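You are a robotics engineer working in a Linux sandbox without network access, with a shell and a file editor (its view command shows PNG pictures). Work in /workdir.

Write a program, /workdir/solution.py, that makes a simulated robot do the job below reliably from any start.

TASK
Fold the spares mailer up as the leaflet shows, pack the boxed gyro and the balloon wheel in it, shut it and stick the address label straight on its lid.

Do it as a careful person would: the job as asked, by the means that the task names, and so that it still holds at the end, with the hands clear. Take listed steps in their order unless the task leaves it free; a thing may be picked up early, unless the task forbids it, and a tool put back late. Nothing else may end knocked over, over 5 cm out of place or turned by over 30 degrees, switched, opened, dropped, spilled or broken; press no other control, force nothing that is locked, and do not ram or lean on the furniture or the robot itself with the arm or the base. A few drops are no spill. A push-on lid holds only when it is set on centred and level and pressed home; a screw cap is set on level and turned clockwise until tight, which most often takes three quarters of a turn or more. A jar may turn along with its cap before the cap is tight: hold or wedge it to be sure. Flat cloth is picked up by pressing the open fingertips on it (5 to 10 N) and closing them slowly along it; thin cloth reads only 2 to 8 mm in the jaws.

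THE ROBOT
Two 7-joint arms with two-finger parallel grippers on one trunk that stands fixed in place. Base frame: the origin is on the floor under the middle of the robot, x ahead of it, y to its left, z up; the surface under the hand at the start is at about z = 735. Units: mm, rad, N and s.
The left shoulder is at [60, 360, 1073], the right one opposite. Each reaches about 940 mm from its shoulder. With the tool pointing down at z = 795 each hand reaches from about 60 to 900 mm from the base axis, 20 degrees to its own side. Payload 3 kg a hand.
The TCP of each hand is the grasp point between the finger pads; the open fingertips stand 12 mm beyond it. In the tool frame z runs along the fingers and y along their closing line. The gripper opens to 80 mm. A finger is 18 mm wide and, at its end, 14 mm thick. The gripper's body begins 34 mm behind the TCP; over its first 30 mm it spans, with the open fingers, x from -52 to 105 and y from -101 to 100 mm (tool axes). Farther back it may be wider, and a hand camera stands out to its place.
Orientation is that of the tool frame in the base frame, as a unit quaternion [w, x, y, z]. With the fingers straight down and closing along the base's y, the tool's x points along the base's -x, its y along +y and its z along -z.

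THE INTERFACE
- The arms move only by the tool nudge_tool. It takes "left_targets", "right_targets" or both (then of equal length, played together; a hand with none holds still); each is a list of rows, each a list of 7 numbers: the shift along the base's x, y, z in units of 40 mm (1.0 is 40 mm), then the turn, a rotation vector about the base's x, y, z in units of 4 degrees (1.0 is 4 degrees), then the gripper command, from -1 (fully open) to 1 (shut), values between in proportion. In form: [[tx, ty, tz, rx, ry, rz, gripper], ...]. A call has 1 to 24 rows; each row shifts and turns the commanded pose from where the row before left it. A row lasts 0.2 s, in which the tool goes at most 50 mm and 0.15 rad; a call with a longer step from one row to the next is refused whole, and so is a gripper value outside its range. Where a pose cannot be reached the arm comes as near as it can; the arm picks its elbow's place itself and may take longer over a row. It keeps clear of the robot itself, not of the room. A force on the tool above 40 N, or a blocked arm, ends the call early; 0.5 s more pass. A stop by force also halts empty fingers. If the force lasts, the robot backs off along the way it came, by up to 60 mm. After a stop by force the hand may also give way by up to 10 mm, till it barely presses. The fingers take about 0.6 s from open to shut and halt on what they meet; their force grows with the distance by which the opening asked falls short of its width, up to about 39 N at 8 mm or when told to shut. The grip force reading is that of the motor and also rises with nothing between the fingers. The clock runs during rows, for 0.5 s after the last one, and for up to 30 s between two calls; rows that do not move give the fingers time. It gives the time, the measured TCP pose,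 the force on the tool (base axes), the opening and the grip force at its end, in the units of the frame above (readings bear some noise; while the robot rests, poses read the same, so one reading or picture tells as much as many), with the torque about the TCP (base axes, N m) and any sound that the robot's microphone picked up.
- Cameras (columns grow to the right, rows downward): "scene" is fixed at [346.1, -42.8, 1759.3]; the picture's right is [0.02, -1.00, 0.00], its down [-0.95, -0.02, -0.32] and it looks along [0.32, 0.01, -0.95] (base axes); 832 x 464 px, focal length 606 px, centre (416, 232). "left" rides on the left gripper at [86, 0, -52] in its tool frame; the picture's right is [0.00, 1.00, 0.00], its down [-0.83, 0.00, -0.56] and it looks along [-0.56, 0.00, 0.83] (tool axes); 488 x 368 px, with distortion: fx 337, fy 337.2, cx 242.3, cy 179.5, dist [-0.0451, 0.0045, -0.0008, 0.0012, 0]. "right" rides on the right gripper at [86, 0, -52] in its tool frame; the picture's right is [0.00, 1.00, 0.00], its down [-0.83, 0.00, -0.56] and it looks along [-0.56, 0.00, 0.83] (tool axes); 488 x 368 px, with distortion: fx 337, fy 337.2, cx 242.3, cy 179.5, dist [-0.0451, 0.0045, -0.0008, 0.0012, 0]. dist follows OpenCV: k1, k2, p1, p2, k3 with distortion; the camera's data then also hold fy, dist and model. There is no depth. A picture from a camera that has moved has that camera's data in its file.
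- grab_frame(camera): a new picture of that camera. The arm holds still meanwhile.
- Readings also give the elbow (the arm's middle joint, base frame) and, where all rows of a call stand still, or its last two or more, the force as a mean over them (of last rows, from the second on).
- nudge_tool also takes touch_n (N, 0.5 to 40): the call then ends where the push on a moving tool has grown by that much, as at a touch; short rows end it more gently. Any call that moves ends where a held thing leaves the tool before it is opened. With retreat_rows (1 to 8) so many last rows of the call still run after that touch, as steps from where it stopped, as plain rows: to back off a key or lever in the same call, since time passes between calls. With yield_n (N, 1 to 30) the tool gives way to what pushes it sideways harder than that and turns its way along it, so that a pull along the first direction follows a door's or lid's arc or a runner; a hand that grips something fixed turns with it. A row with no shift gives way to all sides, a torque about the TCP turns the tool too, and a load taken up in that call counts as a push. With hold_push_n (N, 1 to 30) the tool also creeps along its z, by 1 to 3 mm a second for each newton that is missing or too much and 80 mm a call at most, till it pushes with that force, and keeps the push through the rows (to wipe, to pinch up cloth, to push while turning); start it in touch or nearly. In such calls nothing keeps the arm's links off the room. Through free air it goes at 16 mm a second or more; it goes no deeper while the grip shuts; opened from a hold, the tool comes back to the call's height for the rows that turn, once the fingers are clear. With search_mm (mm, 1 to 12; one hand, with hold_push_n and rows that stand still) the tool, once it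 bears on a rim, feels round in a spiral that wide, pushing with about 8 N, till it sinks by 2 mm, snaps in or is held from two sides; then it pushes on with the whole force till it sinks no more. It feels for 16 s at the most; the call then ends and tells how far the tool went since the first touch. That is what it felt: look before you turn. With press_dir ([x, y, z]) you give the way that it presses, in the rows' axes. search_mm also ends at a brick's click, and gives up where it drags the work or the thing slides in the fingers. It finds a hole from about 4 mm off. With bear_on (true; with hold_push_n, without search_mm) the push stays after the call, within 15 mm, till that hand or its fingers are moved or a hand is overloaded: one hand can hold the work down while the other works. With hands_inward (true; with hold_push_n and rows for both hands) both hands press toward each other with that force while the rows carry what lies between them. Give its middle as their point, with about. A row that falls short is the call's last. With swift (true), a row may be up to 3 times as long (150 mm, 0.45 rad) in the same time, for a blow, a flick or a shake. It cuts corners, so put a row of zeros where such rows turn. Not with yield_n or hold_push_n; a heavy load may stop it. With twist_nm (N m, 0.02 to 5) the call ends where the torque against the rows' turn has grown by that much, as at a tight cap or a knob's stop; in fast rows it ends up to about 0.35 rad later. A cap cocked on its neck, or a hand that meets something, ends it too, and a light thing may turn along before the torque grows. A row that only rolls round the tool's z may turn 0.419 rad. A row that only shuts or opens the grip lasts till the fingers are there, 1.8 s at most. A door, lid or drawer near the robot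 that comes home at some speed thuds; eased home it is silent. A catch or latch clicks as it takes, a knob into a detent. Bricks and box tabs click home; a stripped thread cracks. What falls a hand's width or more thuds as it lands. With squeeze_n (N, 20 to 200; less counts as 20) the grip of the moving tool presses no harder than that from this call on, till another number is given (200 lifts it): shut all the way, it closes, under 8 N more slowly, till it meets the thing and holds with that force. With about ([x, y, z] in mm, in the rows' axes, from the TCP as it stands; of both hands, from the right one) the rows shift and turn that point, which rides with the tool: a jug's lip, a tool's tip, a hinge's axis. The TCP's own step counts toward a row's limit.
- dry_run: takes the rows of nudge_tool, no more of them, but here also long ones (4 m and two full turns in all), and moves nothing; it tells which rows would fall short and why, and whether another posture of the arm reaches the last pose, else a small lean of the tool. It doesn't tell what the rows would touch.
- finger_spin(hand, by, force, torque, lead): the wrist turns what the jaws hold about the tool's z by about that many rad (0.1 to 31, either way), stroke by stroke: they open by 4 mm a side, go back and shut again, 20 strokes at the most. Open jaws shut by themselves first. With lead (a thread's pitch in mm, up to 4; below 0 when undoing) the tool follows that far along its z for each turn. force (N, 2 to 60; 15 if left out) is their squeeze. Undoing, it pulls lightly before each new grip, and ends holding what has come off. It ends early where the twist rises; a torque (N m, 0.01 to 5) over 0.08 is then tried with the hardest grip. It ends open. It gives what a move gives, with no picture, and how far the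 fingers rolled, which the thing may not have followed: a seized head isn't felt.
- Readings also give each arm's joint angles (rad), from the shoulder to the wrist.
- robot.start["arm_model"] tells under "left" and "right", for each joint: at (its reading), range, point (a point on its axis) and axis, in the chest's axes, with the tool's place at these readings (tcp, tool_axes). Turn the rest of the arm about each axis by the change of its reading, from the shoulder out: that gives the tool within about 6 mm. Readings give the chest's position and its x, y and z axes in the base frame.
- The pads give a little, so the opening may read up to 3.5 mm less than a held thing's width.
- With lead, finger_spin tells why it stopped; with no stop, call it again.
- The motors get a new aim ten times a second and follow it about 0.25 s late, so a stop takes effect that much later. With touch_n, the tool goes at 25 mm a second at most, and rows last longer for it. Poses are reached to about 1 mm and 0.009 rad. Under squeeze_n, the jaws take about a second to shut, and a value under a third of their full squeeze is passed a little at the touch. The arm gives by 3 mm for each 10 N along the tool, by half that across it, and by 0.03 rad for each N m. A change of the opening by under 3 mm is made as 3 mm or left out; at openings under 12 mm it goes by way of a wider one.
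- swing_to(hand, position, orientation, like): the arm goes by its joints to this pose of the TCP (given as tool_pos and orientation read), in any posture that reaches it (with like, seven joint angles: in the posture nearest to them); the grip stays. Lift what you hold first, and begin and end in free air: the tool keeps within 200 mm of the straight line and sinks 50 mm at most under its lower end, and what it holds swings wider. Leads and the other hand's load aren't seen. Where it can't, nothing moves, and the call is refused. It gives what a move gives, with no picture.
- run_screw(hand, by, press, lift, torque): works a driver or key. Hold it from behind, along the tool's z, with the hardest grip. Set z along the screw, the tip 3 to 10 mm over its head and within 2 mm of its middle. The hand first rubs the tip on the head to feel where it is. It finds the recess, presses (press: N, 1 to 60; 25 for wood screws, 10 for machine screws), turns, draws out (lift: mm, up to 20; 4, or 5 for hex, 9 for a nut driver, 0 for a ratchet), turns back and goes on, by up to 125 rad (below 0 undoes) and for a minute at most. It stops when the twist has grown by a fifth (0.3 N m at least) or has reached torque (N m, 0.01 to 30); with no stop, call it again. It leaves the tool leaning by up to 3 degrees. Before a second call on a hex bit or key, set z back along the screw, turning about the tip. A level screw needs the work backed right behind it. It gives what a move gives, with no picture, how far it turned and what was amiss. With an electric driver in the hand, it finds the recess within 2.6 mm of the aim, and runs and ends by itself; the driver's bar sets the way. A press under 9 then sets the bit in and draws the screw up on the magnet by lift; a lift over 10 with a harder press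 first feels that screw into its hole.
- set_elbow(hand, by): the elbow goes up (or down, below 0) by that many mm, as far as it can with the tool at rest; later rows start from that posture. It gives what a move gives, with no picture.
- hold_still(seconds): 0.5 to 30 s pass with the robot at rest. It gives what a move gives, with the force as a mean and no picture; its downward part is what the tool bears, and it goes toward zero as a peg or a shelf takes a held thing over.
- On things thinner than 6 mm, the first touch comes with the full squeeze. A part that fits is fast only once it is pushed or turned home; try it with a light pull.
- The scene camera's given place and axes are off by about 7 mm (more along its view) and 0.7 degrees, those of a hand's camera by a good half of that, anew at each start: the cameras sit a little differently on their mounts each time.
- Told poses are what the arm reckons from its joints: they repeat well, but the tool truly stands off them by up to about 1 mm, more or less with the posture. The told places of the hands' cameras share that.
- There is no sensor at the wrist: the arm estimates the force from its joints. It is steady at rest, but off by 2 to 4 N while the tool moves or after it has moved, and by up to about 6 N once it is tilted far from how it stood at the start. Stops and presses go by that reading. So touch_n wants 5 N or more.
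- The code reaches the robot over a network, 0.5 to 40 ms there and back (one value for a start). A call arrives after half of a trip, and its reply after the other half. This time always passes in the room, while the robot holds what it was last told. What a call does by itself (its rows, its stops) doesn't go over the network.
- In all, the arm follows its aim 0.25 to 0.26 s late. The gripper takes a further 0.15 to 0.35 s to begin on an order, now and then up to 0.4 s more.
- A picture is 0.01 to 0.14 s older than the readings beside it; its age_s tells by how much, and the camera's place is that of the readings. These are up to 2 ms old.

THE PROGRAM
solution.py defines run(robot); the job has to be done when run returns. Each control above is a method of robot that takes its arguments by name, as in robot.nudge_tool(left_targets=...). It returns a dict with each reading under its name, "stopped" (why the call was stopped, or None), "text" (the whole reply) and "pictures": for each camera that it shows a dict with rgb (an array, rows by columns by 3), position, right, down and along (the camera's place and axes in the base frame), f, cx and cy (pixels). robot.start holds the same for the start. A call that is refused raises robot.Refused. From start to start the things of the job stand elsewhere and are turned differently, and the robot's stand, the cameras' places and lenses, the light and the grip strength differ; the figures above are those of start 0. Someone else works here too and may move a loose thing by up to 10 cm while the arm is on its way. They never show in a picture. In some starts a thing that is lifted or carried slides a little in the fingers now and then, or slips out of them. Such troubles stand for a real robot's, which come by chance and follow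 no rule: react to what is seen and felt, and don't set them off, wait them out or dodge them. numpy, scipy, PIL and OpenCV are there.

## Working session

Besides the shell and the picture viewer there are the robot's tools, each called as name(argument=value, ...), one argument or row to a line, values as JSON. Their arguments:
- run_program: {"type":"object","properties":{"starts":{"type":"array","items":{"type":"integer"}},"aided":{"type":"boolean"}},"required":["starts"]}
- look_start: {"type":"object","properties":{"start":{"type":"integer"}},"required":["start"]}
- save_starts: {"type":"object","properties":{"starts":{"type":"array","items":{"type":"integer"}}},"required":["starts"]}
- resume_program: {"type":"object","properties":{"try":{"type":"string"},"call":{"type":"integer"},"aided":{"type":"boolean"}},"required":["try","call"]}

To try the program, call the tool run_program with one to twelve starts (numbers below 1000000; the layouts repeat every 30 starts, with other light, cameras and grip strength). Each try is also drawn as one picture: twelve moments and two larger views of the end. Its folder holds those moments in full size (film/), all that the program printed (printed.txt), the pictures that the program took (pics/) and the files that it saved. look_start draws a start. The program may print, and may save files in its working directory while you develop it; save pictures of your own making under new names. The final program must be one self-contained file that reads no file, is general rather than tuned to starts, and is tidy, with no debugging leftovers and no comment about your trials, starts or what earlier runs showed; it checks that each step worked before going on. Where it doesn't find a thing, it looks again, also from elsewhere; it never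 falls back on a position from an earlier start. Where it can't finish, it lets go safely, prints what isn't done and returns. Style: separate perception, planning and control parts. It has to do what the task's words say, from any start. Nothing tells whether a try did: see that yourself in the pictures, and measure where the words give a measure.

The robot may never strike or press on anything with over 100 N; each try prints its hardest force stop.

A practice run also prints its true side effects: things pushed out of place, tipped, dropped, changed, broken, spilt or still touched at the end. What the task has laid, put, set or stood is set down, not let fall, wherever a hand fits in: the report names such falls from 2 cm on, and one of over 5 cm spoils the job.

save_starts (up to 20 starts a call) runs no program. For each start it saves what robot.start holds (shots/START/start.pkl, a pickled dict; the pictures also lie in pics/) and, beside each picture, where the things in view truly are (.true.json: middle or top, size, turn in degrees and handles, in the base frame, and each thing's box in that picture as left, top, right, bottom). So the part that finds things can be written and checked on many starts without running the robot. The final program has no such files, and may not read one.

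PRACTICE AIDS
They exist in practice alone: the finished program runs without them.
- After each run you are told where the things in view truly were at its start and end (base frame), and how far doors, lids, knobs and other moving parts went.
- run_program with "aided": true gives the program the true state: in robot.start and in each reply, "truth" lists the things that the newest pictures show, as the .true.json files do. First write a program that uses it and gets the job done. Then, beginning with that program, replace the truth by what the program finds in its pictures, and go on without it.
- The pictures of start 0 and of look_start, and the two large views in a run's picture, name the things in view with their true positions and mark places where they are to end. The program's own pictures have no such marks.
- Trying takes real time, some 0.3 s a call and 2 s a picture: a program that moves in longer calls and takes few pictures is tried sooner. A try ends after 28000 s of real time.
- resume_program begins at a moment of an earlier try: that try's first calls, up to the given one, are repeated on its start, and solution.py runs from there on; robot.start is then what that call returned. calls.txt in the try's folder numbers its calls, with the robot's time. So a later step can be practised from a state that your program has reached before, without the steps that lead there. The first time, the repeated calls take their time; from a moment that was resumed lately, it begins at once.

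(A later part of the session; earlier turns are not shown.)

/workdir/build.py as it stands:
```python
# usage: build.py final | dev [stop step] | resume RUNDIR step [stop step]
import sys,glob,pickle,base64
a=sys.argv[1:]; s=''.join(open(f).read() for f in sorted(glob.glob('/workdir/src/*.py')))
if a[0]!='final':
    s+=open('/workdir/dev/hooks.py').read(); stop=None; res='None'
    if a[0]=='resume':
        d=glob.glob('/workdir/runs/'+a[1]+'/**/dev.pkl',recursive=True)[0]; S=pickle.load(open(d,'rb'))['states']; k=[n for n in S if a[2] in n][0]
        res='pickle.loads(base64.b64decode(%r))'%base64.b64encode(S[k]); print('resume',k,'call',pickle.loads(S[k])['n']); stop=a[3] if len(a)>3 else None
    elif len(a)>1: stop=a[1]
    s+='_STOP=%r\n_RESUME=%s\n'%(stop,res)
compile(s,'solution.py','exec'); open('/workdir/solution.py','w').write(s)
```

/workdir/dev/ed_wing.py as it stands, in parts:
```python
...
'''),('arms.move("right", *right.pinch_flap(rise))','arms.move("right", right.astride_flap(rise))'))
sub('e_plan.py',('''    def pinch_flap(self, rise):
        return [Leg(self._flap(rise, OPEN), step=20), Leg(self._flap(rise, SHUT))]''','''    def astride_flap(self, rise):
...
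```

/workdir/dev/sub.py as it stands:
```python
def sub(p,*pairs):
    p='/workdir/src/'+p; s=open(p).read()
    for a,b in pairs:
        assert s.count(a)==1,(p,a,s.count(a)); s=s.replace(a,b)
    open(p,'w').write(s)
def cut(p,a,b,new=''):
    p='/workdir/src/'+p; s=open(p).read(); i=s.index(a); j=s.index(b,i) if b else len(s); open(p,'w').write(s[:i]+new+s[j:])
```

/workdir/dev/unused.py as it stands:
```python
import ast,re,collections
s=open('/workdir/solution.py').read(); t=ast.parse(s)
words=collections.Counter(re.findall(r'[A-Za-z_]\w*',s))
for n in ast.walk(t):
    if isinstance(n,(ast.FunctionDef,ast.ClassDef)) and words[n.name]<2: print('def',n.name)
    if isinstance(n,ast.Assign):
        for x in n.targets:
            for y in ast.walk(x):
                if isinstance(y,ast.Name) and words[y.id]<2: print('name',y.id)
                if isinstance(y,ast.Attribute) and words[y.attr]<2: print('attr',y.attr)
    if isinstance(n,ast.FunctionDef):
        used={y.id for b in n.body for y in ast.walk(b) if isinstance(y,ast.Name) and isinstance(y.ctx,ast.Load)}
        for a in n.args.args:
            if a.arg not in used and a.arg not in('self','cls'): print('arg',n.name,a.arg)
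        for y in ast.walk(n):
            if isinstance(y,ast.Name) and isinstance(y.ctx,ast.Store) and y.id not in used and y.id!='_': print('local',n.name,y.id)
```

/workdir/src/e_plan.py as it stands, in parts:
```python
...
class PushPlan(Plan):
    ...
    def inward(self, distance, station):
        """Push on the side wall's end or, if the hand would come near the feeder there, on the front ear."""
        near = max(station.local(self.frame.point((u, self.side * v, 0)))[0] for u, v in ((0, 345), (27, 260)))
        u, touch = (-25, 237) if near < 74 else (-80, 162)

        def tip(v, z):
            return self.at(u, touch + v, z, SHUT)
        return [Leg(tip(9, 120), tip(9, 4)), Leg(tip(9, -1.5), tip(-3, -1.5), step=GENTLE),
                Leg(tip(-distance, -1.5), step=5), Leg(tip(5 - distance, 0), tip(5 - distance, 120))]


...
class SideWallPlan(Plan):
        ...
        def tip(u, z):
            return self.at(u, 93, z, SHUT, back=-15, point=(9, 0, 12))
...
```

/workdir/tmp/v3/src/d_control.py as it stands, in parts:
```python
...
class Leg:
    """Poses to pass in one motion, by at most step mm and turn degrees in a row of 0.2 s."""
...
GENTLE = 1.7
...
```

View /workdir/tmp/m.png

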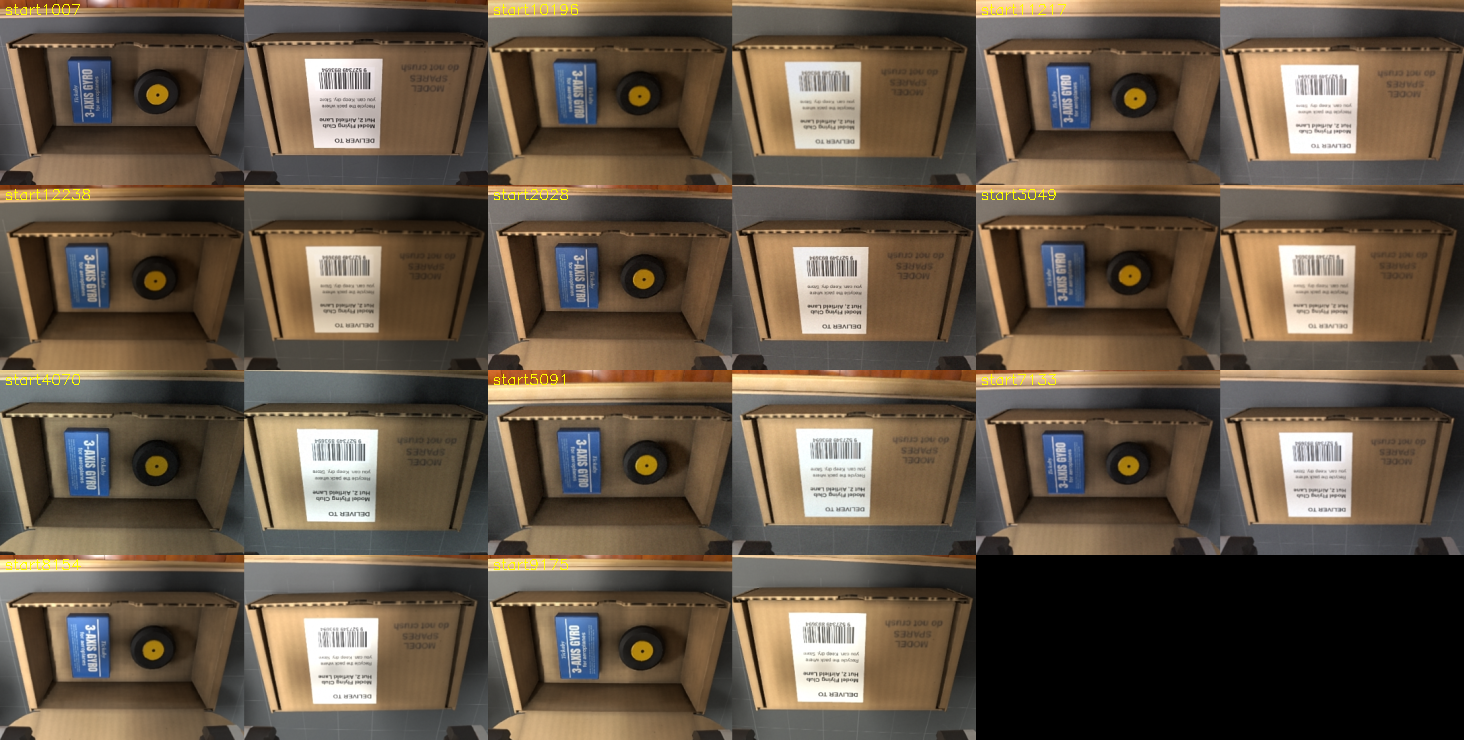

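```bash
cd /workdir; grep -lE "place_blank:[0-9]+ [lr] " runs/0[5-9]*/log.txt | cut -d/ -f2 | tr '\n' ' '; echo; for d in runs/09[012]_start*; do echo -n "$(basename $d | sed 's/.*start//'):$(grep -n -m1 swing_to $d/calls.txt | cut -d: -f1) "; done; echo
cd dev && python3 - <<'EOF'
from sub import *
sub('e_plan.py',('''        return [Leg(tip(9, 120), tip(9, 4)), Leg(tip(9, -1.5), tip(-3, -1.5), step=GENTLE),
                Leg(tip(-distance, -1.5), step=5), Leg''','''        return [Leg(tip(9, 120), tip(9, 4)), Leg(tip(9, -0.5), tip(-3, -0.5), step=GENTLE),
                Leg(tip(-distance, -0.5), step=5), Leg'''))
EOF
cd ..; python3 build.py dev "raising the back wall"
```

```text
060_start22 061_start22 063_start22 065_start22 066_start52 067_start52 093_start112 093_start142 093_start6112 093_start82 
112:41 113:31 114:31 115:31 116:31 117:31 118:31 119:31 120:31 121:31 122:31 123:31 124:31 125:31 126:31 127:31 128:31 129:31 130:31 131:31 132:31 133:31 134:31 136:31 1007:31 10196:31 11217:31 12238:31 2028:31 3049:31 4070:31 5091:31 6112:41 7133:31 8154:31 9175:31 
```

run_program(
  starts=[6112,82,22],
  aided=true,
)

```text
start 6112: the program ran to its end; ended at 52 s after 41 calls; force stops 0; side effects: none; picture: runs/097_start6112/film.png
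truly, at the start (base frame, mm): spares mailer middle [576.0, -51.0, 748.0], turned -94.0 degrees; boxed gyro middle [706.0, 244.0, 755.0], turned -164.0 degrees; spares mailer inside top [580.0, -51.0, 750.0], turned -94.0 degrees; balloon wheel middle [593.0, 257.0, 755.0], turned -117.0 degrees; address label middle [652.0, -355.0, 822.0], turned -89.0 degrees; spares mailer right wall top middle [565.0, -210.0, 748.0], turned to -0.0 degrees (shut 90.0, open 0.0); spares mailer right outer wall middle [567.0, -178.0, 748.0], turned to 0.0 degrees (shut 90.0, open 0.0); spares mailer right inner wall middle [563.0, -242.0, 748.0], turned to -0.0 degrees (shut 90.0, open 0.0); spares mailer right back ear middle [652.0, -176.0, 748.0], turned to 0.0 degrees (shut 90.0, open 0.0); spares mailer right front ear middle [484.0, -164.0, 748.0], turned to -0.0 degrees (shut 90.0, open 0.0); label feeder middle [690.0, -354.0, 784.0], turned -89.0 degrees; spares mailer right lid wing middle [738.0, -170.0, 748.0], turned to 0.0 degrees (shut 90.0, open 0.0); spares mailer back wall middle [661.0, -56.0, 748.0], turned to -0.0 degrees (shut 90.0, open 0.0); spares mailer left inner wall middle [589.0, 141.0, 748.0], turned to -0.0 degrees (shut 90.0, open 0.0); spares mailer front wall middle [491.0, -45.0, 748.0], turned to 0.0 degrees (shut 90.0, open 0.0); spares mailer left wall top middle [587.0, 109.0, 748.0], turned to -0.0 degrees (shut 90.0, open 0.0)
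truly, at the end (base frame, mm): spares mailer middle [526.0, -16.0, 748.0], turned -90.0 degrees; boxed gyro middle [706.0, 244.0, 755.0], turned -164.0 degrees; spares mailer inside top [530.0, -16.0, 750.0], turned -90.0 degrees; balloon wheel middle [593.0, 257.0, 755.0], turned -117.0 degrees; address label middle [652.0, -355.0, 822.0], turned -89.0 degrees; spares mailer right inner wall middle [527.0, -208.0, 749.0], turned to 0.0 degrees (shut 90.0, open 0.0); spares mailer right wall top middle [527.0, -176.0, 748.0], turned to -0.0 degrees (shut 90.0, open 0.0); spares mailer right outer wall middle [527.0, -143.0, 748.0], turned to 0.0 degrees (shut 90.0, open 0.0); spares mailer left inner wall middle [525.0, 176.0, 748.0], turned to 0.1 degrees (shut 90.0, open 0.0); spares mailer left wall top middle [526.0, 144.0, 748.0], turned to -0.1 degrees (shut 90.0, open 0.0); spares mailer left back ear middle [610.0, 104.0, 748.0], turned to 0.0 degrees (shut 90.0, open 0.0); spares mailer right back ear middle [611.0, -135.0, 748.0], turned to 0.0 degrees (shut 90.0, open 0.0); spares mailer left outer wall middle [526.0, 112.0, 748.0], turned to 0.0 degrees (shut 90.0, open 0.0); spares mailer right front ear middle [443.0, -136.0, 749.0], turned to 0.0 degrees (shut 90.0, open 0.0); spares mailer left lid wing middle [696.0, 93.0, 748.0], turned to 0.0 degrees (shut 90.0, open 0.0); spares mailer left front ear middle [442.0, 103.0, 749.0], turned to 0.0 degrees (shut 90.0, open 0.0)
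truly, parts that move: spares mailer right wall top turns from 90 (shut) to 0 (open) degrees: -0 at the start, -0 to -0 on the way, -0 at the end; spares mailer right outer wall turns from 90 (shut) to 0 (open) degrees: 0 at the start, 0 to 0 on the way, 0 at the end; spares mailer right inner wall turns from 90 (shut) to 0 (open) degrees: -0 at the start, -0 to -0 on the way, 0 at the end; spares mailer right back ear turns from 90 (shut) to 0 (open) degrees: 0 at the start, 0 to 0 on the way, 0 at the end; spares mailer right front ear turns from 90 (shut) to 0 (open) degrees: -0 at the start, -0 to -0 on the way, 0 at the end; spares mailer right lid wing turns from 90 (shut) to 0 (open) degrees: 0 at the start, 0 to 0 on the way, 0 at the end; spares mailer back wall turns from 90 (shut) to 0 (open) degrees: -0 at the start, -0 to -0 on the way, 0 at the end; spares mailer left inner wall turns from 90 (shut) to 0 (open) degrees: -0 at the start, -0 to 0.1 on the way, 0.1 at the end
Stopped while raising the back wall: dev stop.
Not done: raising the back wall, creasing the back wall, raising the front wall, taking it in the left hand, folding the right ears, locking the right wall, taking it in the right hand, folding the left ears, locking the left wall, letting go of the tray, packing the gyro, packing the wheel, creasing the left wing, creasing the right wing, bending the tuck flap, shutting the lid, peeling the label, sticking the label on

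start 82: the program ran to its end; ended at 52 s after 41 calls; force stops 0; side effects: none; picture: runs/097_start82/film.png
truly, at the start (base frame, mm): spares mailer middle [576.0, -51.0, 748.0], turned -94.0 degrees; boxed gyro middle [706.0, 244.0, 755.0], turned -164.0 degrees; spares mailer inside top [580.0, -51.0, 750.0], turned -94.0 degrees; balloon wheel middle [593.0, 257.0, 755.0], turned -117.0 degrees; address label middle [652.0, -355.0, 822.0], turned -89.0 degrees; label feeder middle [690.0, -354.0, 784.0], turned -89.0 degrees; spares mailer right inner wall middle [563.0, -242.0, 748.0], turned to -0.0 degrees (shut 90.0, open 0.0); spares mailer right wall top middle [565.0, -210.0, 748.0], turned to -0.0 degrees (shut 90.0, open 0.0); spares mailer right outer wall middle [567.0, -178.0, 748.0], turned to 0.0 degrees (shut 90.0, open 0.0); spares mailer right back ear middle [652.0, -176.0, 748.0], turned to 0.0 degrees (shut 90.0, open 0.0); spares mailer right front ear middle [484.0, -164.0, 748.0], turned to -0.0 degrees (shut 90.0, open 0.0); spares mailer right lid wing middle [738.0, -170.0, 748.0], turned to 0.0 degrees (shut 90.0, open 0.0); spares mailer back wall middle [661.0, -56.0, 748.0], turned to -0.0 degrees (shut 90.0, open 0.0); spares mailer front wall middle [491.0, -45.0, 748.0], turned to 0.0 degrees (shut 90.0, open 0.0); spares mailer lid middle [745.0, -62.0, 748.0], turned to 0.0 degrees (shut 90.0, open 0.0); spares mailer left inner wall middle [589.0, 141.0, 748.0], turned to -0.0 degrees (shut 90.0, open 0.0)
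truly, at the end (base frame, mm): spares mailer middle [527.0, -15.0, 748.0], turned -89.0 degrees; boxed gyro middle [706.0, 244.0, 755.0], turned -164.0 degrees; spares mailer inside top [531.0, -15.0, 750.0], turned -89.0 degrees; balloon wheel middle [593.0, 257.0, 755.0], turned -117.0 degrees; address label middle [652.0, -355.0, 822.0], turned -89.0 degrees; spares mailer right inner wall middle [529.0, -207.0, 749.0], turned to 0.0 degrees (shut 90.0, open 0.0); spares mailer right wall top middle [529.0, -175.0, 748.0], turned to -0.0 degrees (shut 90.0, open 0.0); spares mailer right outer wall middle [529.0, -143.0, 748.0], turned to 0.0 degrees (shut 90.0, open 0.0); spares mailer left inner wall middle [525.0, 176.0, 748.0], turned to 0.1 degrees (shut 90.0, open 0.0); spares mailer left wall top middle [525.0, 144.0, 748.0], turned to -0.1 degrees (shut 90.0, open 0.0); spares mailer left back ear middle [610.0, 105.0, 748.0], turned to 0.0 degrees (shut 90.0, open 0.0); spares mailer right back ear middle [613.0, -134.0, 748.0], turned to 0.0 degrees (shut 90.0, open 0.0); spares mailer left outer wall middle [525.0, 112.0, 748.0], turned to 0.0 degrees (shut 90.0, open 0.0); spares mailer right front ear middle [444.0, -136.0, 749.0], turned to 0.0 degrees (shut 90.0, open 0.0); spares mailer left lid wing middle [696.0, 95.0, 749.0], turned to 0.0 degrees (shut 90.0, open 0.0); spares mailer left front ear middle [441.0, 103.0, 749.0], turned to 0.0 degrees (shut 90.0, open 0.0)
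truly, parts that move: spares mailer right inner wall turns from 90 (shut) to 0 (open) degrees: -0 at the start, -0 to -0 on the way, 0 at the end; spares mailer right wall top turns from 90 (shut) to 0 (open) degrees: -0 at the start, -0 to -0 on the way, -0 at the end; spares mailer right outer wall turns from 90 (shut) to 0 (open) degrees: 0 at the start, 0 to 0 on the way, 0 at the end; spares mailer right back ear turns from 90 (shut) to 0 (open) degrees: 0 at the start, 0 to 0 on the way, 0 at the end; spares mailer right front ear turns from 90 (shut) to 0 (open) degrees: -0 at the start, -0 to -0 on the way, 0 at the end; spares mailer right lid wing turns from 90 (shut) to 0 (open) degrees: 0 at the start, 0 to 0 on the way, 0 at the end; spares mailer back wall turns from 90 (shut) to 0 (open) degrees: -0 at the start, -0 to -0 on the way, -0 at the end; spares mailer front wall turns from 90 (shut) to 0 (open) degrees: 0 at the start, 0 to 0 on the way, 0 at the end
Stopped while raising the back wall: dev stop.
Not done: raising the back wall, creasing the back wall, raising the front wall, taking it in the left hand, folding the right ears, locking the right wall, taking it in the right hand, folding the left ears, locking the left wall, letting go of the tray, packing the gyro, packing the wheel, creasing the left wing, creasing the right wing, bending the tuck flap, shutting the lid, peeling the label, sticking the label on

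start 22: the program ran to its end; ended at 52 s after 41 calls; force stops 0; side effects: none; picture: runs/097_start22/film.png
truly, at the start (base frame, mm): spares mailer middle [576.0, -51.0, 748.0], turned -94.0 degrees; boxed gyro middle [706.0, 244.0, 755.0], turned -164.0 degrees; spares mailer inside top [580.0, -51.0, 750.0], turned -94.0 degrees; balloon wheel middle [593.0, 257.0, 755.0], turned -117.0 degrees; address label middle [652.0, -355.0, 822.0], turned -89.0 degrees; spares mailer left inner wall middle [589.0, 141.0, 748.0], turned to -0.0 degrees (shut 90.0, open 0.0); spares mailer left wall top middle [587.0, 109.0, 748.0], turned to -0.0 degrees (shut 90.0, open 0.0); label feeder middle [690.0, -354.0, 784.0], turned -89.0 degrees; spares mailer left outer wall middle [584.0, 77.0, 748.0], turned to 0.0 degrees (shut 90.0, open 0.0); spares mailer right inner wall middle [563.0, -242.0, 748.0], turned to -0.0 degrees (shut 90.0, open 0.0); spares mailer right back ear middle [652.0, -176.0, 748.0], turned to 0.0 degrees (shut 90.0, open 0.0); spares mailer right wall top middle [565.0, -210.0, 748.0], turned to -0.0 degrees (shut 90.0, open 0.0); spares mailer left back ear middle [668.0, 63.0, 748.0], turned to 0.0 degrees (shut 90.0, open 0.0); spares mailer right outer wall middle [567.0, -178.0, 748.0], turned to 0.0 degrees (shut 90.0, open 0.0); spares mailer left front ear middle [500.0, 75.0, 748.0], turned to -0.0 degrees (shut 90.0, open 0.0); spares mailer right lid wing middle [738.0, -170.0, 748.0], turned to 0.0 degrees (shut 90.0, open 0.0)
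truly, at the end (base frame, mm): spares mailer middle [526.0, -17.0, 748.0], turned -89.0 degrees; boxed gyro middle [706.0, 244.0, 755.0], turned -164.0 degrees; spares mailer inside top [530.0, -17.0, 750.0], turned -89.0 degrees; balloon wheel middle [593.0, 257.0, 755.0], turned -117.0 degrees; address label middle [652.0, -355.0, 822.0], turned -89.0 degrees; spares mailer right inner wall middle [528.0, -209.0, 749.0], turned to 0.1 degrees (shut 90.0, open 0.0); spares mailer right wall top middle [528.0, -177.0, 748.0], turned to -0.0 degrees (shut 90.0, open 0.0); spares mailer right outer wall middle [527.0, -145.0, 748.0], turned to 0.0 degrees (shut 90.0, open 0.0); spares mailer left inner wall middle [524.0, 174.0, 749.0], turned to 0.1 degrees (shut 90.0, open 0.0); spares mailer left wall top middle [524.0, 143.0, 748.0], turned to -0.1 degrees (shut 90.0, open 0.0); spares mailer left back ear middle [609.0, 103.0, 748.0], turned to 0.0 degrees (shut 90.0, open 0.0); spares mailer left outer wall middle [524.0, 110.0, 748.0], turned to 0.0 degrees (shut 90.0, open 0.0); spares mailer right back ear middle [611.0, -136.0, 748.0], turned to 0.0 degrees (shut 90.0, open 0.0); spares mailer right front ear middle [443.0, -138.0, 749.0], turned to 0.0 degrees (shut 90.0, open 0.0); spares mailer left lid wing middle [695.0, 93.0, 749.0], turned to 0.0 degrees (shut 90.0, open 0.0); spares mailer left front ear middle [440.0, 102.0, 749.0], turned to 0.0 degrees (shut 90.0, open 0.0)
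truly, parts that move: spares mailer left inner wall turns from 90 (shut) to 0 (open) degrees: -0 at the start, -0 to 0.1 on the way, 0.1 at the end; spares mailer left wall top turns from 90 (shut) to 0 (open) degrees: -0 at the start, -0.1 to -0 on the way, -0.1 at the end; spares mailer left outer wall turns from 90 (shut) to 0 (open) degrees: 0 at the start, 0 to 0 on the way, 0 at the end; spares mailer right inner wall turns from 90 (shut) to 0 (open) degrees: -0 at the start, -0 to 0.1 on the way, 0.1 at the end; spares mailer right back ear turns from 90 (shut) to 0 (open) degrees: 0 at the start, 0 to 0 on the way, 0 at the end; spares mailer right wall top turns from 90 (shut) to 0 (open) degrees: -0 at the start, -0 to -0 on the way, -0 at the end; spares mailer left back ear turns from 90 (shut) to 0 (open) degrees: 0 at the start, 0 to 0 on the way, 0 at the end; spares mailer right outer wall turns from 90 (shut) to 0 (open) degrees: 0 at the start, 0 to 0 on the way, 0 at the end
Stopped while raising the back wall: dev stop.
Not done: raising the back wall, creasing the back wall, raising the front wall, taking it in the left hand, folding the right ears, locking the right wall, taking it in the right hand, folding the left ears, locking the left wall, letting go of the tray, packing the gyro, packing the wheel, creasing the left wing, creasing the right wing, bending the tuck flap, shutting the lid, peeling the label, sticking the label on
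```

```bash
cd /workdir; for f in runs/097_*/log.txt; do echo $f; grep 'place_blank:6 ' $f | sed 's/  */ /g' | cut -c1-120; done
```

```text
runs/097_start22/log.txt
17 t17 place_blank:6 r 576,-51,748 y-4 t0 | l[0,-1,1] w80 r[0,0,0] w0 s1 q6=0.26 
18 t20 place_blank:6 r 576,-50,748 y-4 t0 | l[0,-1,1] w80 r[0,0,-1] w0 s1 q6=0.25 
19 t22 place_blank:6 r 587,-14,748 y-7 t0 | l[0,-1,1] w80 r[0,0,-1] w0 s1 q6=0.27 
20 t23 place_blank:6 r 587,-14,748 y-7 t0 | l[0,-1,1] w80 r[1,0,-1] w0 s1 
runs/097_start6112/log.txt
17 t17 place_blank:6 r 576,-51,748 y-4 t0 | l[0,0,0] w80 r[0,-2,1] w0 s0 q6=0.26 
18 t20 place_blank:6 r 576,-49,748 y-4 t0 | l[0,-1,0] w80 r[0,-2,0] w0 s0 q6=0.26 
19 t22 place_blank:6 r 587,-13,748 y-6 t0 | l[0,0,0] w80 r[0,-2,-1] w0 s0 q6=0.27 
20 t23 place_blank:6 r 587,-13,748 y-6 t0 | l[1,0,0] w80 r[0,0,0] w0 s0 
runs/097_start82/log.txt
17 t17 place_blank:6 r 576,-51,748 y-4 t0 | l[0,0,0] w80 r[0,1,1] w0 s1 q6=0.26 
18 t20 place_blank:6 r 577,-48,748 y-4 t0 | l[0,-1,0] w80 r[0,-1,-1] w0 s1 q6=0.26 
19 t22 place_blank:6 r 587,-12,748 y-7 t0 | l[0,-1,0] w80 r[-1,0,0] w0 s1 q6=0.27 
20 t23 place_blank:6 r 587,-12,748 y-7 t0 | l[0,-2,0] w80 r[0,0,0] w0 s1 
```

```bash
cd /workdir; python3 build.py final; python3 dev/unused.py; awk 'length>120' solution.py | wc -l; diff tmp/v3/solution_final.py solution.py; mkdir -p tmp/v4; cp solution.py tmp/v4/solution_final.py; cp -r src tmp/v4/
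```

```text
def run
0
853,854c853,854
<         return [Leg(tip(9, 120), tip(9, 4)), Leg(tip(9, -1.5), tip(-3, -1.5), step=GENTLE),
<                 Leg(tip(-distance, -1.5), step=5), Leg(tip(5 - distance, 0), tip(5 - distance, 120))]
---
>         return [Leg(tip(9, 120), tip(9, 4)), Leg(tip(9, -0.5), tip(-3, -0.5), step=GENTLE),
>                 Leg(tip(-distance, -0.5), step=5), Leg(tip(5 - distance, 0), tip(5 - distance, 120))]
970,971c970,971
<     def raise_wall(self, angle):
<         """Lift the wall by its edge from this angle on; the box gives way a little to the rear."""
---
>     def raise_wall(self, angle, give):
>         """Lift the wall by its edge from this angle on, following the box as it gives way to the rear."""
973,975c973,976
<         return [Leg(self.shifted(self._at_edge(angle), -6, 0, 0), step=15),
<                 Leg(*map(self._at_edge, angles), self.shifted(self.astride(44), 4, 0, 0), step=8),
<                 Leg(*(self.shifted(self.astride(opening), 4, 0, 0) for opening in (30, 16)))]
---
>         arc = [self.shifted(self._at_edge(a), np.interp(a - angle, (0, 10), (1, give)), 0, 0) for a in angles]
>         upright = [self.shifted(self.astride(opening), give + 2, 0, 0) for opening in (44, 30, 16)]
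>         return [Leg(self.shifted(self._at_edge(angle), -6, 0, 0), step=15), Leg(*arc, upright[0], step=8),
>                 Leg(*upright[1:])]
1530c1531
<         for _ in range(TRIES):
---
>         for give in (4, 6, 8):
1539c1540
<                 arms.move("right", *lifter.raise_wall(angle))
---
>                 arms.move("right", *lifter.raise_wall(angle, give))
```

run_program(
  starts=[172,150,165,176,178,151,153,157,162,169,173,202],
)

```text
start 172: the program ran to its end; ended at 689 s after 409 calls; force stops 0; side effects: none; picture: runs/098_start172/film.png
truly, at the start (base frame, mm): spares mailer middle [576.0, -51.0, 748.0], turned -94.0 degrees; boxed gyro middle [706.0, 244.0, 755.0], turned -164.0 degrees; spares mailer inside top [580.0, -51.0, 750.0], turned -94.0 degrees; balloon wheel middle [593.0, 257.0, 755.0], turned -117.0 degrees; address label middle [652.0, -355.0, 822.0], turned -89.0 degrees; label feeder middle [690.0, -354.0, 784.0], turned -89.0 degrees; spares mailer right inner wall middle [563.0, -242.0, 748.0], turned to -0.0 degrees (shut 90.0, open 0.0); spares mailer right wall top middle [565.0, -210.0, 748.0], turned to -0.0 degrees (shut 90.0, open 0.0); spares mailer right outer wall middle [567.0, -178.0, 748.0], turned to 0.0 degrees (shut 90.0, open 0.0); spares mailer right back ear middle [652.0, -176.0, 748.0], turned to 0.0 degrees (shut 90.0, open 0.0); spares mailer right front ear middle [484.0, -164.0, 748.0], turned to -0.0 degrees (shut 90.0, open 0.0); spares mailer right lid wing middle [738.0, -170.0, 748.0], turned to 0.0 degrees (shut 90.0, open 0.0); spares mailer left inner wall middle [589.0, 141.0, 748.0], turned to -0.0 degrees (shut 90.0, open 0.0); spares mailer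 back wall middle [661.0, -56.0, 748.0], turned to -0.0 degrees (shut 90.0, open 0.0); spares mailer left wall top middle [587.0, 109.0, 748.0], turned to -0.0 degrees (shut 90.0, open 0.0); spares mailer front wall middle [491.0, -45.0, 748.0], turned to 0.0 degrees (shut 90.0, open 0.0)
truly, at the end (base frame, mm): spares mailer middle [529.0, -5.0, 748.0], turned -87.0 degrees; address label middle [532.0, -25.0, 806.0], turned -87.0 degrees; spares mailer left wall top middle [525.0, 90.0, 807.0], turned to 89.1 degrees (shut 90.0, open 0.0); spares mailer right wall top middle [534.0, -100.0, 807.0], turned to 87.9 degrees (shut 90.0, open 0.0); spares mailer left lid wing middle [526.0, 77.0, 783.0], turned to 103.3 degrees (shut 90.0, open 0.0); spares mailer left outer wall middle [525.0, 93.0, 778.0], turned to 89.5 degrees (shut 90.0, open 0.0); spares mailer right lid wing middle [534.0, -88.0, 783.0], turned to 101.5 degrees (shut 90.0, open 0.0); spares mailer left inner wall middle [525.0, 86.0, 778.0], turned to 90.2 degrees (shut 90.0, open 0.0); spares mailer right outer wall middle [534.0, -104.0, 778.0], turned to 89.5 degrees (shut 90.0, open 0.0); spares mailer right inner wall middle [534.0, -97.0, 778.0], turned to 91.4 degrees (shut 90.0, open 0.0); spares mailer lid middle [530.0, -5.0, 804.0], turned to 91.5 degrees (shut 90.0, open 0.0); spares mailer back wall middle [585.0, -3.0, 778.0], turned to 90.9 degrees (shut 90.0, open 0.0); spares mailer tuck flap middle [476.0, -8.0, 776.0], turned to 88.0 degrees (shut 90.0, open 0.0); spares mailer front wall middle [472.0, -8.0, 777.0], turned to 89.4 degrees (shut 90.0, open 0.0); black project board middle [645.0, -10.0, 741.0], turned -89.0 degrees; label feeder middle [690.0, -354.0, 784.0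], turned -89.0 degrees
truly, parts that move: spares mailer right inner wall turns from 90 (shut) to 0 (open) degrees: -0 at the start, -0 to 135.2 on the way, 91.4 at the end; spares mailer right wall top turns from 90 (shut) to 0 (open) degrees: -0 at the start, -0 to 90.4 on the way, 87.9 at the end; spares mailer right outer wall turns from 90 (shut) to 0 (open) degrees: 0 at the start, 0 to 90.6 on the way, 89.5 at the end; spares mailer right back ear turns from 90 (shut) to 0 (open) degrees: 0 at the start, -33.3 to 160.9 on the way, 89.5 at the end; spares mailer right front ear turns from 90 (shut) to 0 (open) degrees: -0 at the start, -0 to 160.7 on the way, 89.5 at the end; spares mailer right lid wing turns from 90 (shut) to 0 (open) degrees: 0 at the start, 0 to 172 on the way, 101.5 at the end; spares mailer left inner wall turns from 90 (shut) to 0 (open) degrees: -0 at the start, -0 to 132.1 on the way, 90.2 at the end; spares mailer back wall turns from 90 (shut) to 0 (open) degrees: -0 at the start, -0 to 155.4 on the way, 90.9 at the end
The mailer is packed, shut and labelled.

start 150: the program ran to its end; ended at 494 s after 262 calls; force stops 0; side effects: none; picture: runs/098_start150/film.png
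truly, at the start (base frame, mm): spares mailer middle [619.0, -6.0, 748.0], turned -90.0 degrees; boxed gyro middle [763.0, 316.0, 755.0], turned 56.0 degrees; spares mailer inside top [623.0, -6.0, 750.0], turned -90.0 degrees; balloon wheel middle [590.0, 272.0, 755.0], turned -167.0 degrees; address label middle [707.0, -350.0, 822.0], turned -90.0 degrees; spares mailer left inner wall middle [617.0, 186.0, 748.0], turned to -0.0 degrees (shut 90.0, open 0.0); spares mailer left wall top middle [617.0, 154.0, 748.0], turned to -0.0 degrees (shut 90.0, open 0.0); spares mailer left front ear middle [533.0, 113.0, 748.0], turned to -0.0 degrees (shut 90.0, open 0.0); spares mailer right front ear middle [535.0, -126.0, 748.0], turned to -0.0 degrees (shut 90.0, open 0.0); spares mailer right inner wall middle [620.0, -198.0, 748.0], turned to -0.0 degrees (shut 90.0, open 0.0); spares mailer right wall top middle [620.0, -166.0, 748.0], turned to -0.0 degrees (shut 90.0, open 0.0); spares mailer right outer wall middle [620.0, -134.0, 748.0], turned to 0.0 degrees (shut 90.0, open 0.0); spares mailer left outer wall middle [618.0, 121.0, 748.0], turned to 0.0 degrees (shut 90.0, open 0.0); spares mailer right back ear middle [704.0, -125.0, 748.0], turned to 0.0 degrees (shut 90.0, open 0.0); spares mailer front wall middle [533.0, -7.0, 748.0], turned to 0.0 degrees (shut 90.0, open 0.0); spares mailer left back ear middle [702.0, 114.0, 748.0], turned to 0.0 degrees (shut 90.0, open 0.0)
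truly, at the end (base frame, mm): spares mailer middle [587.0, -7.0, 748.0], turned -89.0 degrees; boxed gyro middle [764.0, 316.0, 755.0], turned 56.0 degrees; spares mailer inside top [591.0, -7.0, 750.0], turned -89.0 degrees; balloon wheel middle [591.0, 272.0, 755.0], turned -167.0 degrees; spares mailer tuck flap middle [701.0, -6.0, 929.0], turned to -0.9 degrees (shut 90.0, open 0.0); spares mailer right lid wing middle [669.0, -114.0, 857.0], turned to 0.0 degrees (shut 90.0, open 0.0); spares mailer lid middle [667.0, -6.0, 857.0], turned to -23.6 degrees (shut 90.0, open 0.0); spares mailer right wall top middle [589.0, -103.0, 807.0], turned to 89.8 degrees (shut 90.0, open 0.0); spares mailer left lid wing middle [666.0, 102.0, 857.0], turned to 1.0 degrees (shut 90.0, open 0.0); spares mailer right inner wall middle [588.0, -99.0, 778.0], turned to 89.5 degrees (shut 90.0, open 0.0); spares mailer right outer wall middle [589.0, -106.0, 778.0], turned to 89.5 degrees (shut 90.0, open 0.0); spares mailer left front ear middle [529.0, 112.0, 776.0], turned to -0.0 degrees (shut 90.0, open 0.0); spares mailer right front ear middle [557.0, -103.0, 776.0], turned to 89.5 degrees (shut 90.0, open 0.0); spares mailer front wall middle [531.0, -8.0, 777.0], turned to 90.5 degrees (shut 90.0, open 0.0); spares mailer back wall middle [644.0, -6.0, 778.0], turned to 89.1 degrees (shut 90.0, open 0.0); spares mailer left back ear middle [653.0, 111.0, 776.0], turned to -26.1 degrees (shut 90.0, open 0.0)
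truly, parts that move: spares mailer left inner wall turns from 90 (shut) to 0 (open) degrees: -0 at the start, -0 to 0.1 on the way, 0 at the end; spares mailer left wall top turns from 90 (shut) to 0 (open) degrees: -0 at the start, -0.1 to 0.3 on the way, 0.2 at the end; spares mailer left front ear turns from 90 (shut) to 0 (open) degrees: -0 at the start, -0 to -0 on the way, -0 at the end; spares mailer right front ear turns from 90 (shut) to 0 (open) degrees: -0 at the start, -0 to 164.9 on the way, 89.5 at the end; spares mailer right inner wall turns from 90 (shut) to 0 (open) degrees: -0 at the start, -0 to 133 on the way, 89.5 at the end; spares mailer right wall top turns from 90 (shut) to 0 (open) degrees: -0 at the start, -0.1 to 92.1 on the way, 89.8 at the end; spares mailer right outer wall turns from 90 (shut) to 0 (open) degrees: 0 at the start, 0 to 90.6 on the way, 89.5 at the end; spares mailer left outer wall turns from 90 (shut) to 0 (open) degrees: 0 at the start, 0 to 0.9 on the way, 0.6 at the end
Stopped while locking the right wall: the right wall does not lock.
Not done: locking the right wall, taking it in the right hand, folding the left ears, locking the left wall, letting go of the tray, packing the gyro, packing the wheel, creasing the left wing, creasing the right wing, bending the tuck flap, shutting the lid, peeling the label, sticking the label on

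start 165: the program ran to its end; ended at 658 s after 403 calls; force stops 0; side effects: none; picture: runs/098_start165/film.png
truly, at the start (base frame, mm): spares mailer middle [616.0, -11.0, 748.0], turned -90.0 degrees; boxed gyro middle [742.0, 265.0, 755.0], turned 47.0 degrees; spares mailer inside top [620.0, -11.0, 750.0], turned -90.0 degrees; balloon wheel middle [542.0, 259.0, 755.0], turned -130.0 degrees; address label middle [705.0, -355.0, 822.0], turned -90.0 degrees; spares mailer right inner wall middle [618.0, -202.0, 748.0], turned to -0.0 degrees (shut 90.0, open 0.0); spares mailer right wall top middle [617.0, -170.0, 748.0], turned to -0.0 degrees (shut 90.0, open 0.0); label feeder middle [743.0, -355.0, 784.0], turned -90.0 degrees; spares mailer right outer wall middle [617.0, -138.0, 748.0], turned to 0.0 degrees (shut 90.0, open 0.0); spares mailer right back ear middle [701.0, -130.0, 748.0], turned to 0.0 degrees (shut 90.0, open 0.0); spares mailer right front ear middle [533.0, -131.0, 748.0], turned to -0.0 degrees (shut 90.0, open 0.0); spares mailer right lid wing middle [787.0, -118.0, 748.0], turned to 0.0 degrees (shut 90.0, open 0.0); spares mailer left inner wall middle [614.0, 181.0, 748.0], turned to -0.0 degrees (shut 90.0, open 0.0); spares mailer back wall middle [702.0, -10.0, 748.0], turned to -0.0 degrees (shut 90.0, open 0.0); spares mailer front wall middle [531.0, -11.0, 748.0], turned to 0.0 degrees (shut 90.0, open 0.0); black project board middle [699.0, -10.0, 741.0], turned -90.0 degrees
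truly, at the end (base frame, mm): spares mailer middle [585.0, -4.0, 748.0], turned -87.0 degrees; address label middle [587.0, -25.0, 806.0], turned -87.0 degrees; spares mailer left wall top middle [580.0, 91.0, 807.0], turned to 90.0 degrees (shut 90.0, open 0.0); spares mailer right wall top middle [590.0, -99.0, 807.0], turned to 88.2 degrees (shut 90.0, open 0.0); spares mailer left lid wing middle [582.0, 78.0, 783.0], turned to 103.2 degrees (shut 90.0, open 0.0); spares mailer left outer wall middle [580.0, 94.0, 778.0], turned to 89.5 degrees (shut 90.0, open 0.0); spares mailer right lid wing middle [590.0, -87.0, 783.0], turned to 101.5 degrees (shut 90.0, open 0.0); spares mailer left inner wall middle [581.0, 87.0, 778.0], turned to 89.3 degrees (shut 90.0, open 0.0); spares mailer right outer wall middle [590.0, -103.0, 778.0], turned to 89.5 degrees (shut 90.0, open 0.0); spares mailer right inner wall middle [590.0, -95.0, 778.0], turned to 91.1 degrees (shut 90.0, open 0.0); spares mailer lid middle [586.0, -4.0, 804.0], turned to 91.5 degrees (shut 90.0, open 0.0); spares mailer back wall middle [641.0, -1.0, 778.0], turned to 90.9 degrees (shut 90.0, open 0.0); spares mailer tuck flap middle [532.0, -7.0, 776.0], turned to 88.0 degrees (shut 90.0, open 0.0); spares mailer front wall middle [528.0, -7.0, 777.0], turned to 89.4 degrees (shut 90.0, open 0.0); black project board middle [699.0, -10.0, 741.0], turned -90.0 degrees; label feeder middle [747.0, -354.0, 784.0], turned -90.0 degrees
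truly, parts that move: spares mailer right inner wall turns from 90 (shut) to 0 (open) degrees: -0 at the start, -0 to 134.3 on the way, 91.1 at the end; spares mailer right wall top turns from 90 (shut) to 0 (open) degrees: -0 at the start, -0.1 to 90.8 on the way, 88.2 at the end; spares mailer right outer wall turns from 90 (shut) to 0 (open) degrees: 0 at the start, -0.2 to 90.6 on the way, 89.5 at the end; spares mailer right back ear turns from 90 (shut) to 0 (open) degrees: 0 at the start, -32.9 to 158.8 on the way, 89.5 at the end; spares mailer right front ear turns from 90 (shut) to 0 (open) degrees: -0 at the start, -0 to 162.6 on the way, 89.5 at the end; spares mailer right lid wing turns from 90 (shut) to 0 (open) degrees: 0 at the start, 0 to 172 on the way, 101.5 at the end; spares mailer left inner wall turns from 90 (shut) to 0 (open) degrees: -0 at the start, -0 to 110.5 on the way, 89.3 at the end; spares mailer back wall turns from 90 (shut) to 0 (open) degrees: -0 at the start, -0 to 155.2 on the way, 90.9 at the end
The mailer is packed, shut and labelled.

start 176: the program ran to its end; ended at 662 s after 397 calls; force stops 0; side effects: none; picture: runs/098_start176/film.png
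truly, at the start (base frame, mm): spares mailer middle [570.0, 56.0, 748.0], turned -90.0 degrees; boxed gyro middle [723.0, 313.0, 755.0], turned -8.0 degrees; spares mailer inside top [574.0, 56.0, 750.0], turned -90.0 degrees; balloon wheel middle [552.0, 371.0, 755.0], turned 86.0 degrees; address label middle [658.0, -289.0, 822.0], turned -90.0 degrees; spares mailer right inner wall middle [571.0, -136.0, 748.0], turned to -0.0 degrees (shut 90.0, open 0.0); spares mailer right front ear middle [486.0, -65.0, 748.0], turned to -0.0 degrees (shut 90.0, open 0.0); spares mailer right wall top middle [571.0, -104.0, 748.0], turned to -0.0 degrees (shut 90.0, open 0.0); spares mailer right outer wall middle [570.0, -72.0, 748.0], turned to 0.0 degrees (shut 90.0, open 0.0); spares mailer right back ear middle [655.0, -64.0, 748.0], turned to 0.0 degrees (shut 90.0, open 0.0); spares mailer left inner wall middle [568.0, 247.0, 748.0], turned to -0.0 degrees (shut 90.0, open 0.0); spares mailer front wall middle [484.0, 55.0, 748.0], turned to 0.0 degrees (shut 90.0, open 0.0); spares mailer left wall top middle [569.0, 216.0, 748.0], turned to -0.0 degrees (shut 90.0, open 0.0); label feeder middle [696.0, -288.0, 784.0], turned -90.0 degrees; spares mailer left outer wall middle [569.0, 183.0, 748.0], turned to 0.0 degrees (shut 90.0, open 0.0); spares mailer left front ear middle [485.0, 175.0, 748.0], turned to -0.0 degrees (shut 90.0, open 0.0)
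truly, at the end (base frame, mm): spares mailer middle [540.0, 64.0, 748.0], turned -87.0 degrees; address label middle [541.0, 45.0, 806.0], turned -88.0 degrees; spares mailer left wall top middle [536.0, 159.0, 807.0], turned to 89.0 degrees (shut 90.0, open 0.0); spares mailer right wall top middle [545.0, -31.0, 807.0], turned to 89.0 degrees (shut 90.0, open 0.0); spares mailer left lid wing middle [537.0, 146.0, 783.0], turned to 103.3 degrees (shut 90.0, open 0.0); spares mailer left outer wall middle [535.0, 162.0, 778.0], turned to 89.5 degrees (shut 90.0, open 0.0); spares mailer right lid wing middle [545.0, -19.0, 783.0], turned to 101.7 degrees (shut 90.0, open 0.0); spares mailer left inner wall middle [536.0, 155.0, 778.0], turned to 90.3 degrees (shut 90.0, open 0.0); spares mailer right outer wall middle [545.0, -35.0, 778.0], turned to 89.5 degrees (shut 90.0, open 0.0); spares mailer right inner wall middle [545.0, -28.0, 778.0], turned to 90.3 degrees (shut 90.0, open 0.0); spares mailer lid middle [541.0, 64.0, 804.0], turned to 91.5 degrees (shut 90.0, open 0.0); spares mailer back wall middle [596.0, 66.0, 778.0], turned to 90.9 degrees (shut 90.0, open 0.0); spares mailer tuck flap middle [486.0, 61.0, 776.0], turned to 88.0 degrees (shut 90.0, open 0.0); spares mailer front wall middle [483.0, 61.0, 777.0], turned to 89.3 degrees (shut 90.0, open 0.0); black project board middle [653.0, 56.0, 741.0], turned -90.0 degrees; label feeder middle [698.0, -288.0, 784.0], turned -90.0 degrees
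truly, parts that move: spares mailer right inner wall turns from 90 (shut) to 0 (open) degrees: -0 at the start, -0 to 132.9 on the way, 90.3 at the end; spares mailer right front ear turns from 90 (shut) to 0 (open) degrees: -0 at the start, -0 to 160.4 on the way, 89.5 at the end; spares mailer right wall top turns from 90 (shut) to 0 (open) degrees: -0 at the start, -0 to 91.1 on the way, 89 at the end; spares mailer right outer wall turns from 90 (shut) to 0 (open) degrees: 0 at the start, 0 to 90.6 on the way, 89.5 at the end; spares mailer right back ear turns from 90 (shut) to 0 (open) degrees: 0 at the start, -32.9 to 160.6 on the way, 89.5 at the end; spares mailer left inner wall turns from 90 (shut) to 0 (open) degrees: -0 at the start, -0 to 136.2 on the way, 90.3 at the end; spares mailer front wall turns from 90 (shut) to 0 (open) degrees: 0 at the start, 0 to 91.8 on the way, 89.3 at the end; spares mailer left wall top turns from 90 (shut) to 0 (open) degrees: -0 at the start, -0 to 91 on the way, 89 at the end
The mailer is packed, shut and labelled.

start 178: the program ran to its end; ended at 680 s after 404 calls; force stops 0; side effects: none; picture: runs/098_start178/film.png
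truly, at the start (base frame, mm): spares mailer middle [565.0, -5.0, 748.0], turned -90.0 degrees; boxed gyro middle [716.0, 345.0, 755.0], turned -82.0 degrees; spares mailer inside top [569.0, -5.0, 750.0], turned -90.0 degrees; balloon wheel middle [552.0, 315.0, 755.0], turned -24.0 degrees; address label middle [651.0, -350.0, 822.0], turned -90.0 degrees; spares mailer left inner wall middle [565.0, 187.0, 748.0], turned to -0.0 degrees (shut 90.0, open 0.0); spares mailer left wall top middle [565.0, 155.0, 748.0], turned to -0.0 degrees (shut 90.0, open 0.0); label feeder middle [689.0, -350.0, 784.0], turned -90.0 degrees; spares mailer right inner wall middle [565.0, -197.0, 748.0], turned to -0.0 degrees (shut 90.0, open 0.0); spares mailer right back ear middle [649.0, -125.0, 748.0], turned to 0.0 degrees (shut 90.0, open 0.0); spares mailer right wall top middle [565.0, -165.0, 748.0], turned to -0.0 degrees (shut 90.0, open 0.0); spares mailer left front ear middle [480.0, 115.0, 748.0], turned to -0.0 degrees (shut 90.0, open 0.0); spares mailer right outer wall middle [565.0, -132.0, 748.0], turned to 0.0 degrees (shut 90.0, open 0.0); spares mailer left outer wall middle [565.0, 123.0, 748.0], turned to 0.0 degrees (shut 90.0, open 0.0); spares mailer right lid wing middle [735.0, -113.0, 748.0], turned to 0.0 degrees (shut 90.0, open 0.0); spares mailer right front ear middle [481.0, -125.0, 748.0], turned to -0.0 degrees (shut 90.0, open 0.0)
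truly, at the end (base frame, mm): address label middle [536.0, -24.0, 806.0], turned -88.0 degrees; spares mailer left wall top middle [531.0, 93.0, 807.0], turned to 89.1 degrees (shut 90.0, open 0.0); spares mailer right wall top middle [537.0, -98.0, 807.0], turned to 88.6 degrees (shut 90.0, open 0.0); spares mailer left lid wing middle [532.0, 79.0, 783.0], turned to 103.3 degrees (shut 90.0, open 0.0); spares mailer left outer wall middle [531.0, 96.0, 778.0], turned to 89.5 degrees (shut 90.0, open 0.0); spares mailer right lid wing middle [537.0, -85.0, 783.0], turned to 101.6 degrees (shut 90.0, open 0.0); spares mailer left inner wall middle [531.0, 89.0, 778.0], turned to 90.2 degrees (shut 90.0, open 0.0); spares mailer right outer wall middle [537.0, -101.0, 778.0], turned to 89.5 degrees (shut 90.0, open 0.0); spares mailer right inner wall middle [537.0, -94.0, 778.0], turned to 90.7 degrees (shut 90.0, open 0.0); spares mailer lid middle [535.0, -3.0, 804.0], turned to 91.5 degrees (shut 90.0, open 0.0); spares mailer back wall middle [590.0, -1.0, 778.0], turned to 90.9 degrees (shut 90.0, open 0.0); spares mailer tuck flap middle [480.0, -4.0, 776.0], turned to 88.0 degrees (shut 90.0, open 0.0); spares mailer front wall middle [477.0, -4.0, 777.0], turned to 89.4 degrees (shut 90.0, open 0.0); black project board middle [648.0, -5.0, 741.0], turned -90.0 degrees; label feeder middle [690.0, -350.0, 784.0], turned -90.0 degrees
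truly, parts that move: spares mailer left inner wall turns from 90 (shut) to 0 (open) degrees: -0 at the start, -0 to 133.7 on the way, 90.2 at the end; spares mailer left wall top turns from 90 (shut) to 0 (open) degrees: -0 at the start, -0.1 to 91.2 on the way, 89.1 at the end; spares mailer right inner wall turns from 90 (shut) to 0 (open) degrees: -0 at the start, -0 to 134.7 on the way, 90.7 at the end; spares mailer right back ear turns from 90 (shut) to 0 (open) degrees: 0 at the start, -32.7 to 160.3 on the way, 89.5 at the end; spares mailer right wall top turns from 90 (shut) to 0 (open) degrees: -0 at the start, -0.1 to 90.8 on the way, 88.6 at the end; spares mailer left front ear turns from 90 (shut) to 0 (open) degrees: -0 at the start, -0 to 163 on the way, 89.8 at the end; spares mailer right outer wall turns from 90 (shut) to 0 (open) degrees: 0 at the start, 0 to 90.6 on the way, 89.5 at the end; spares mailer left outer wall turns from 90 (shut) to 0 (open) degrees: 0 at the start, 0 to 90.6 on the way, 89.5 at the end
The mailer is packed, shut and labelled.

start 151: the program ran to its end; ended at 700 s after 427 calls; force stops 1, the hardest at 40 N; side effects: none; picture: runs/098_start151/film.png
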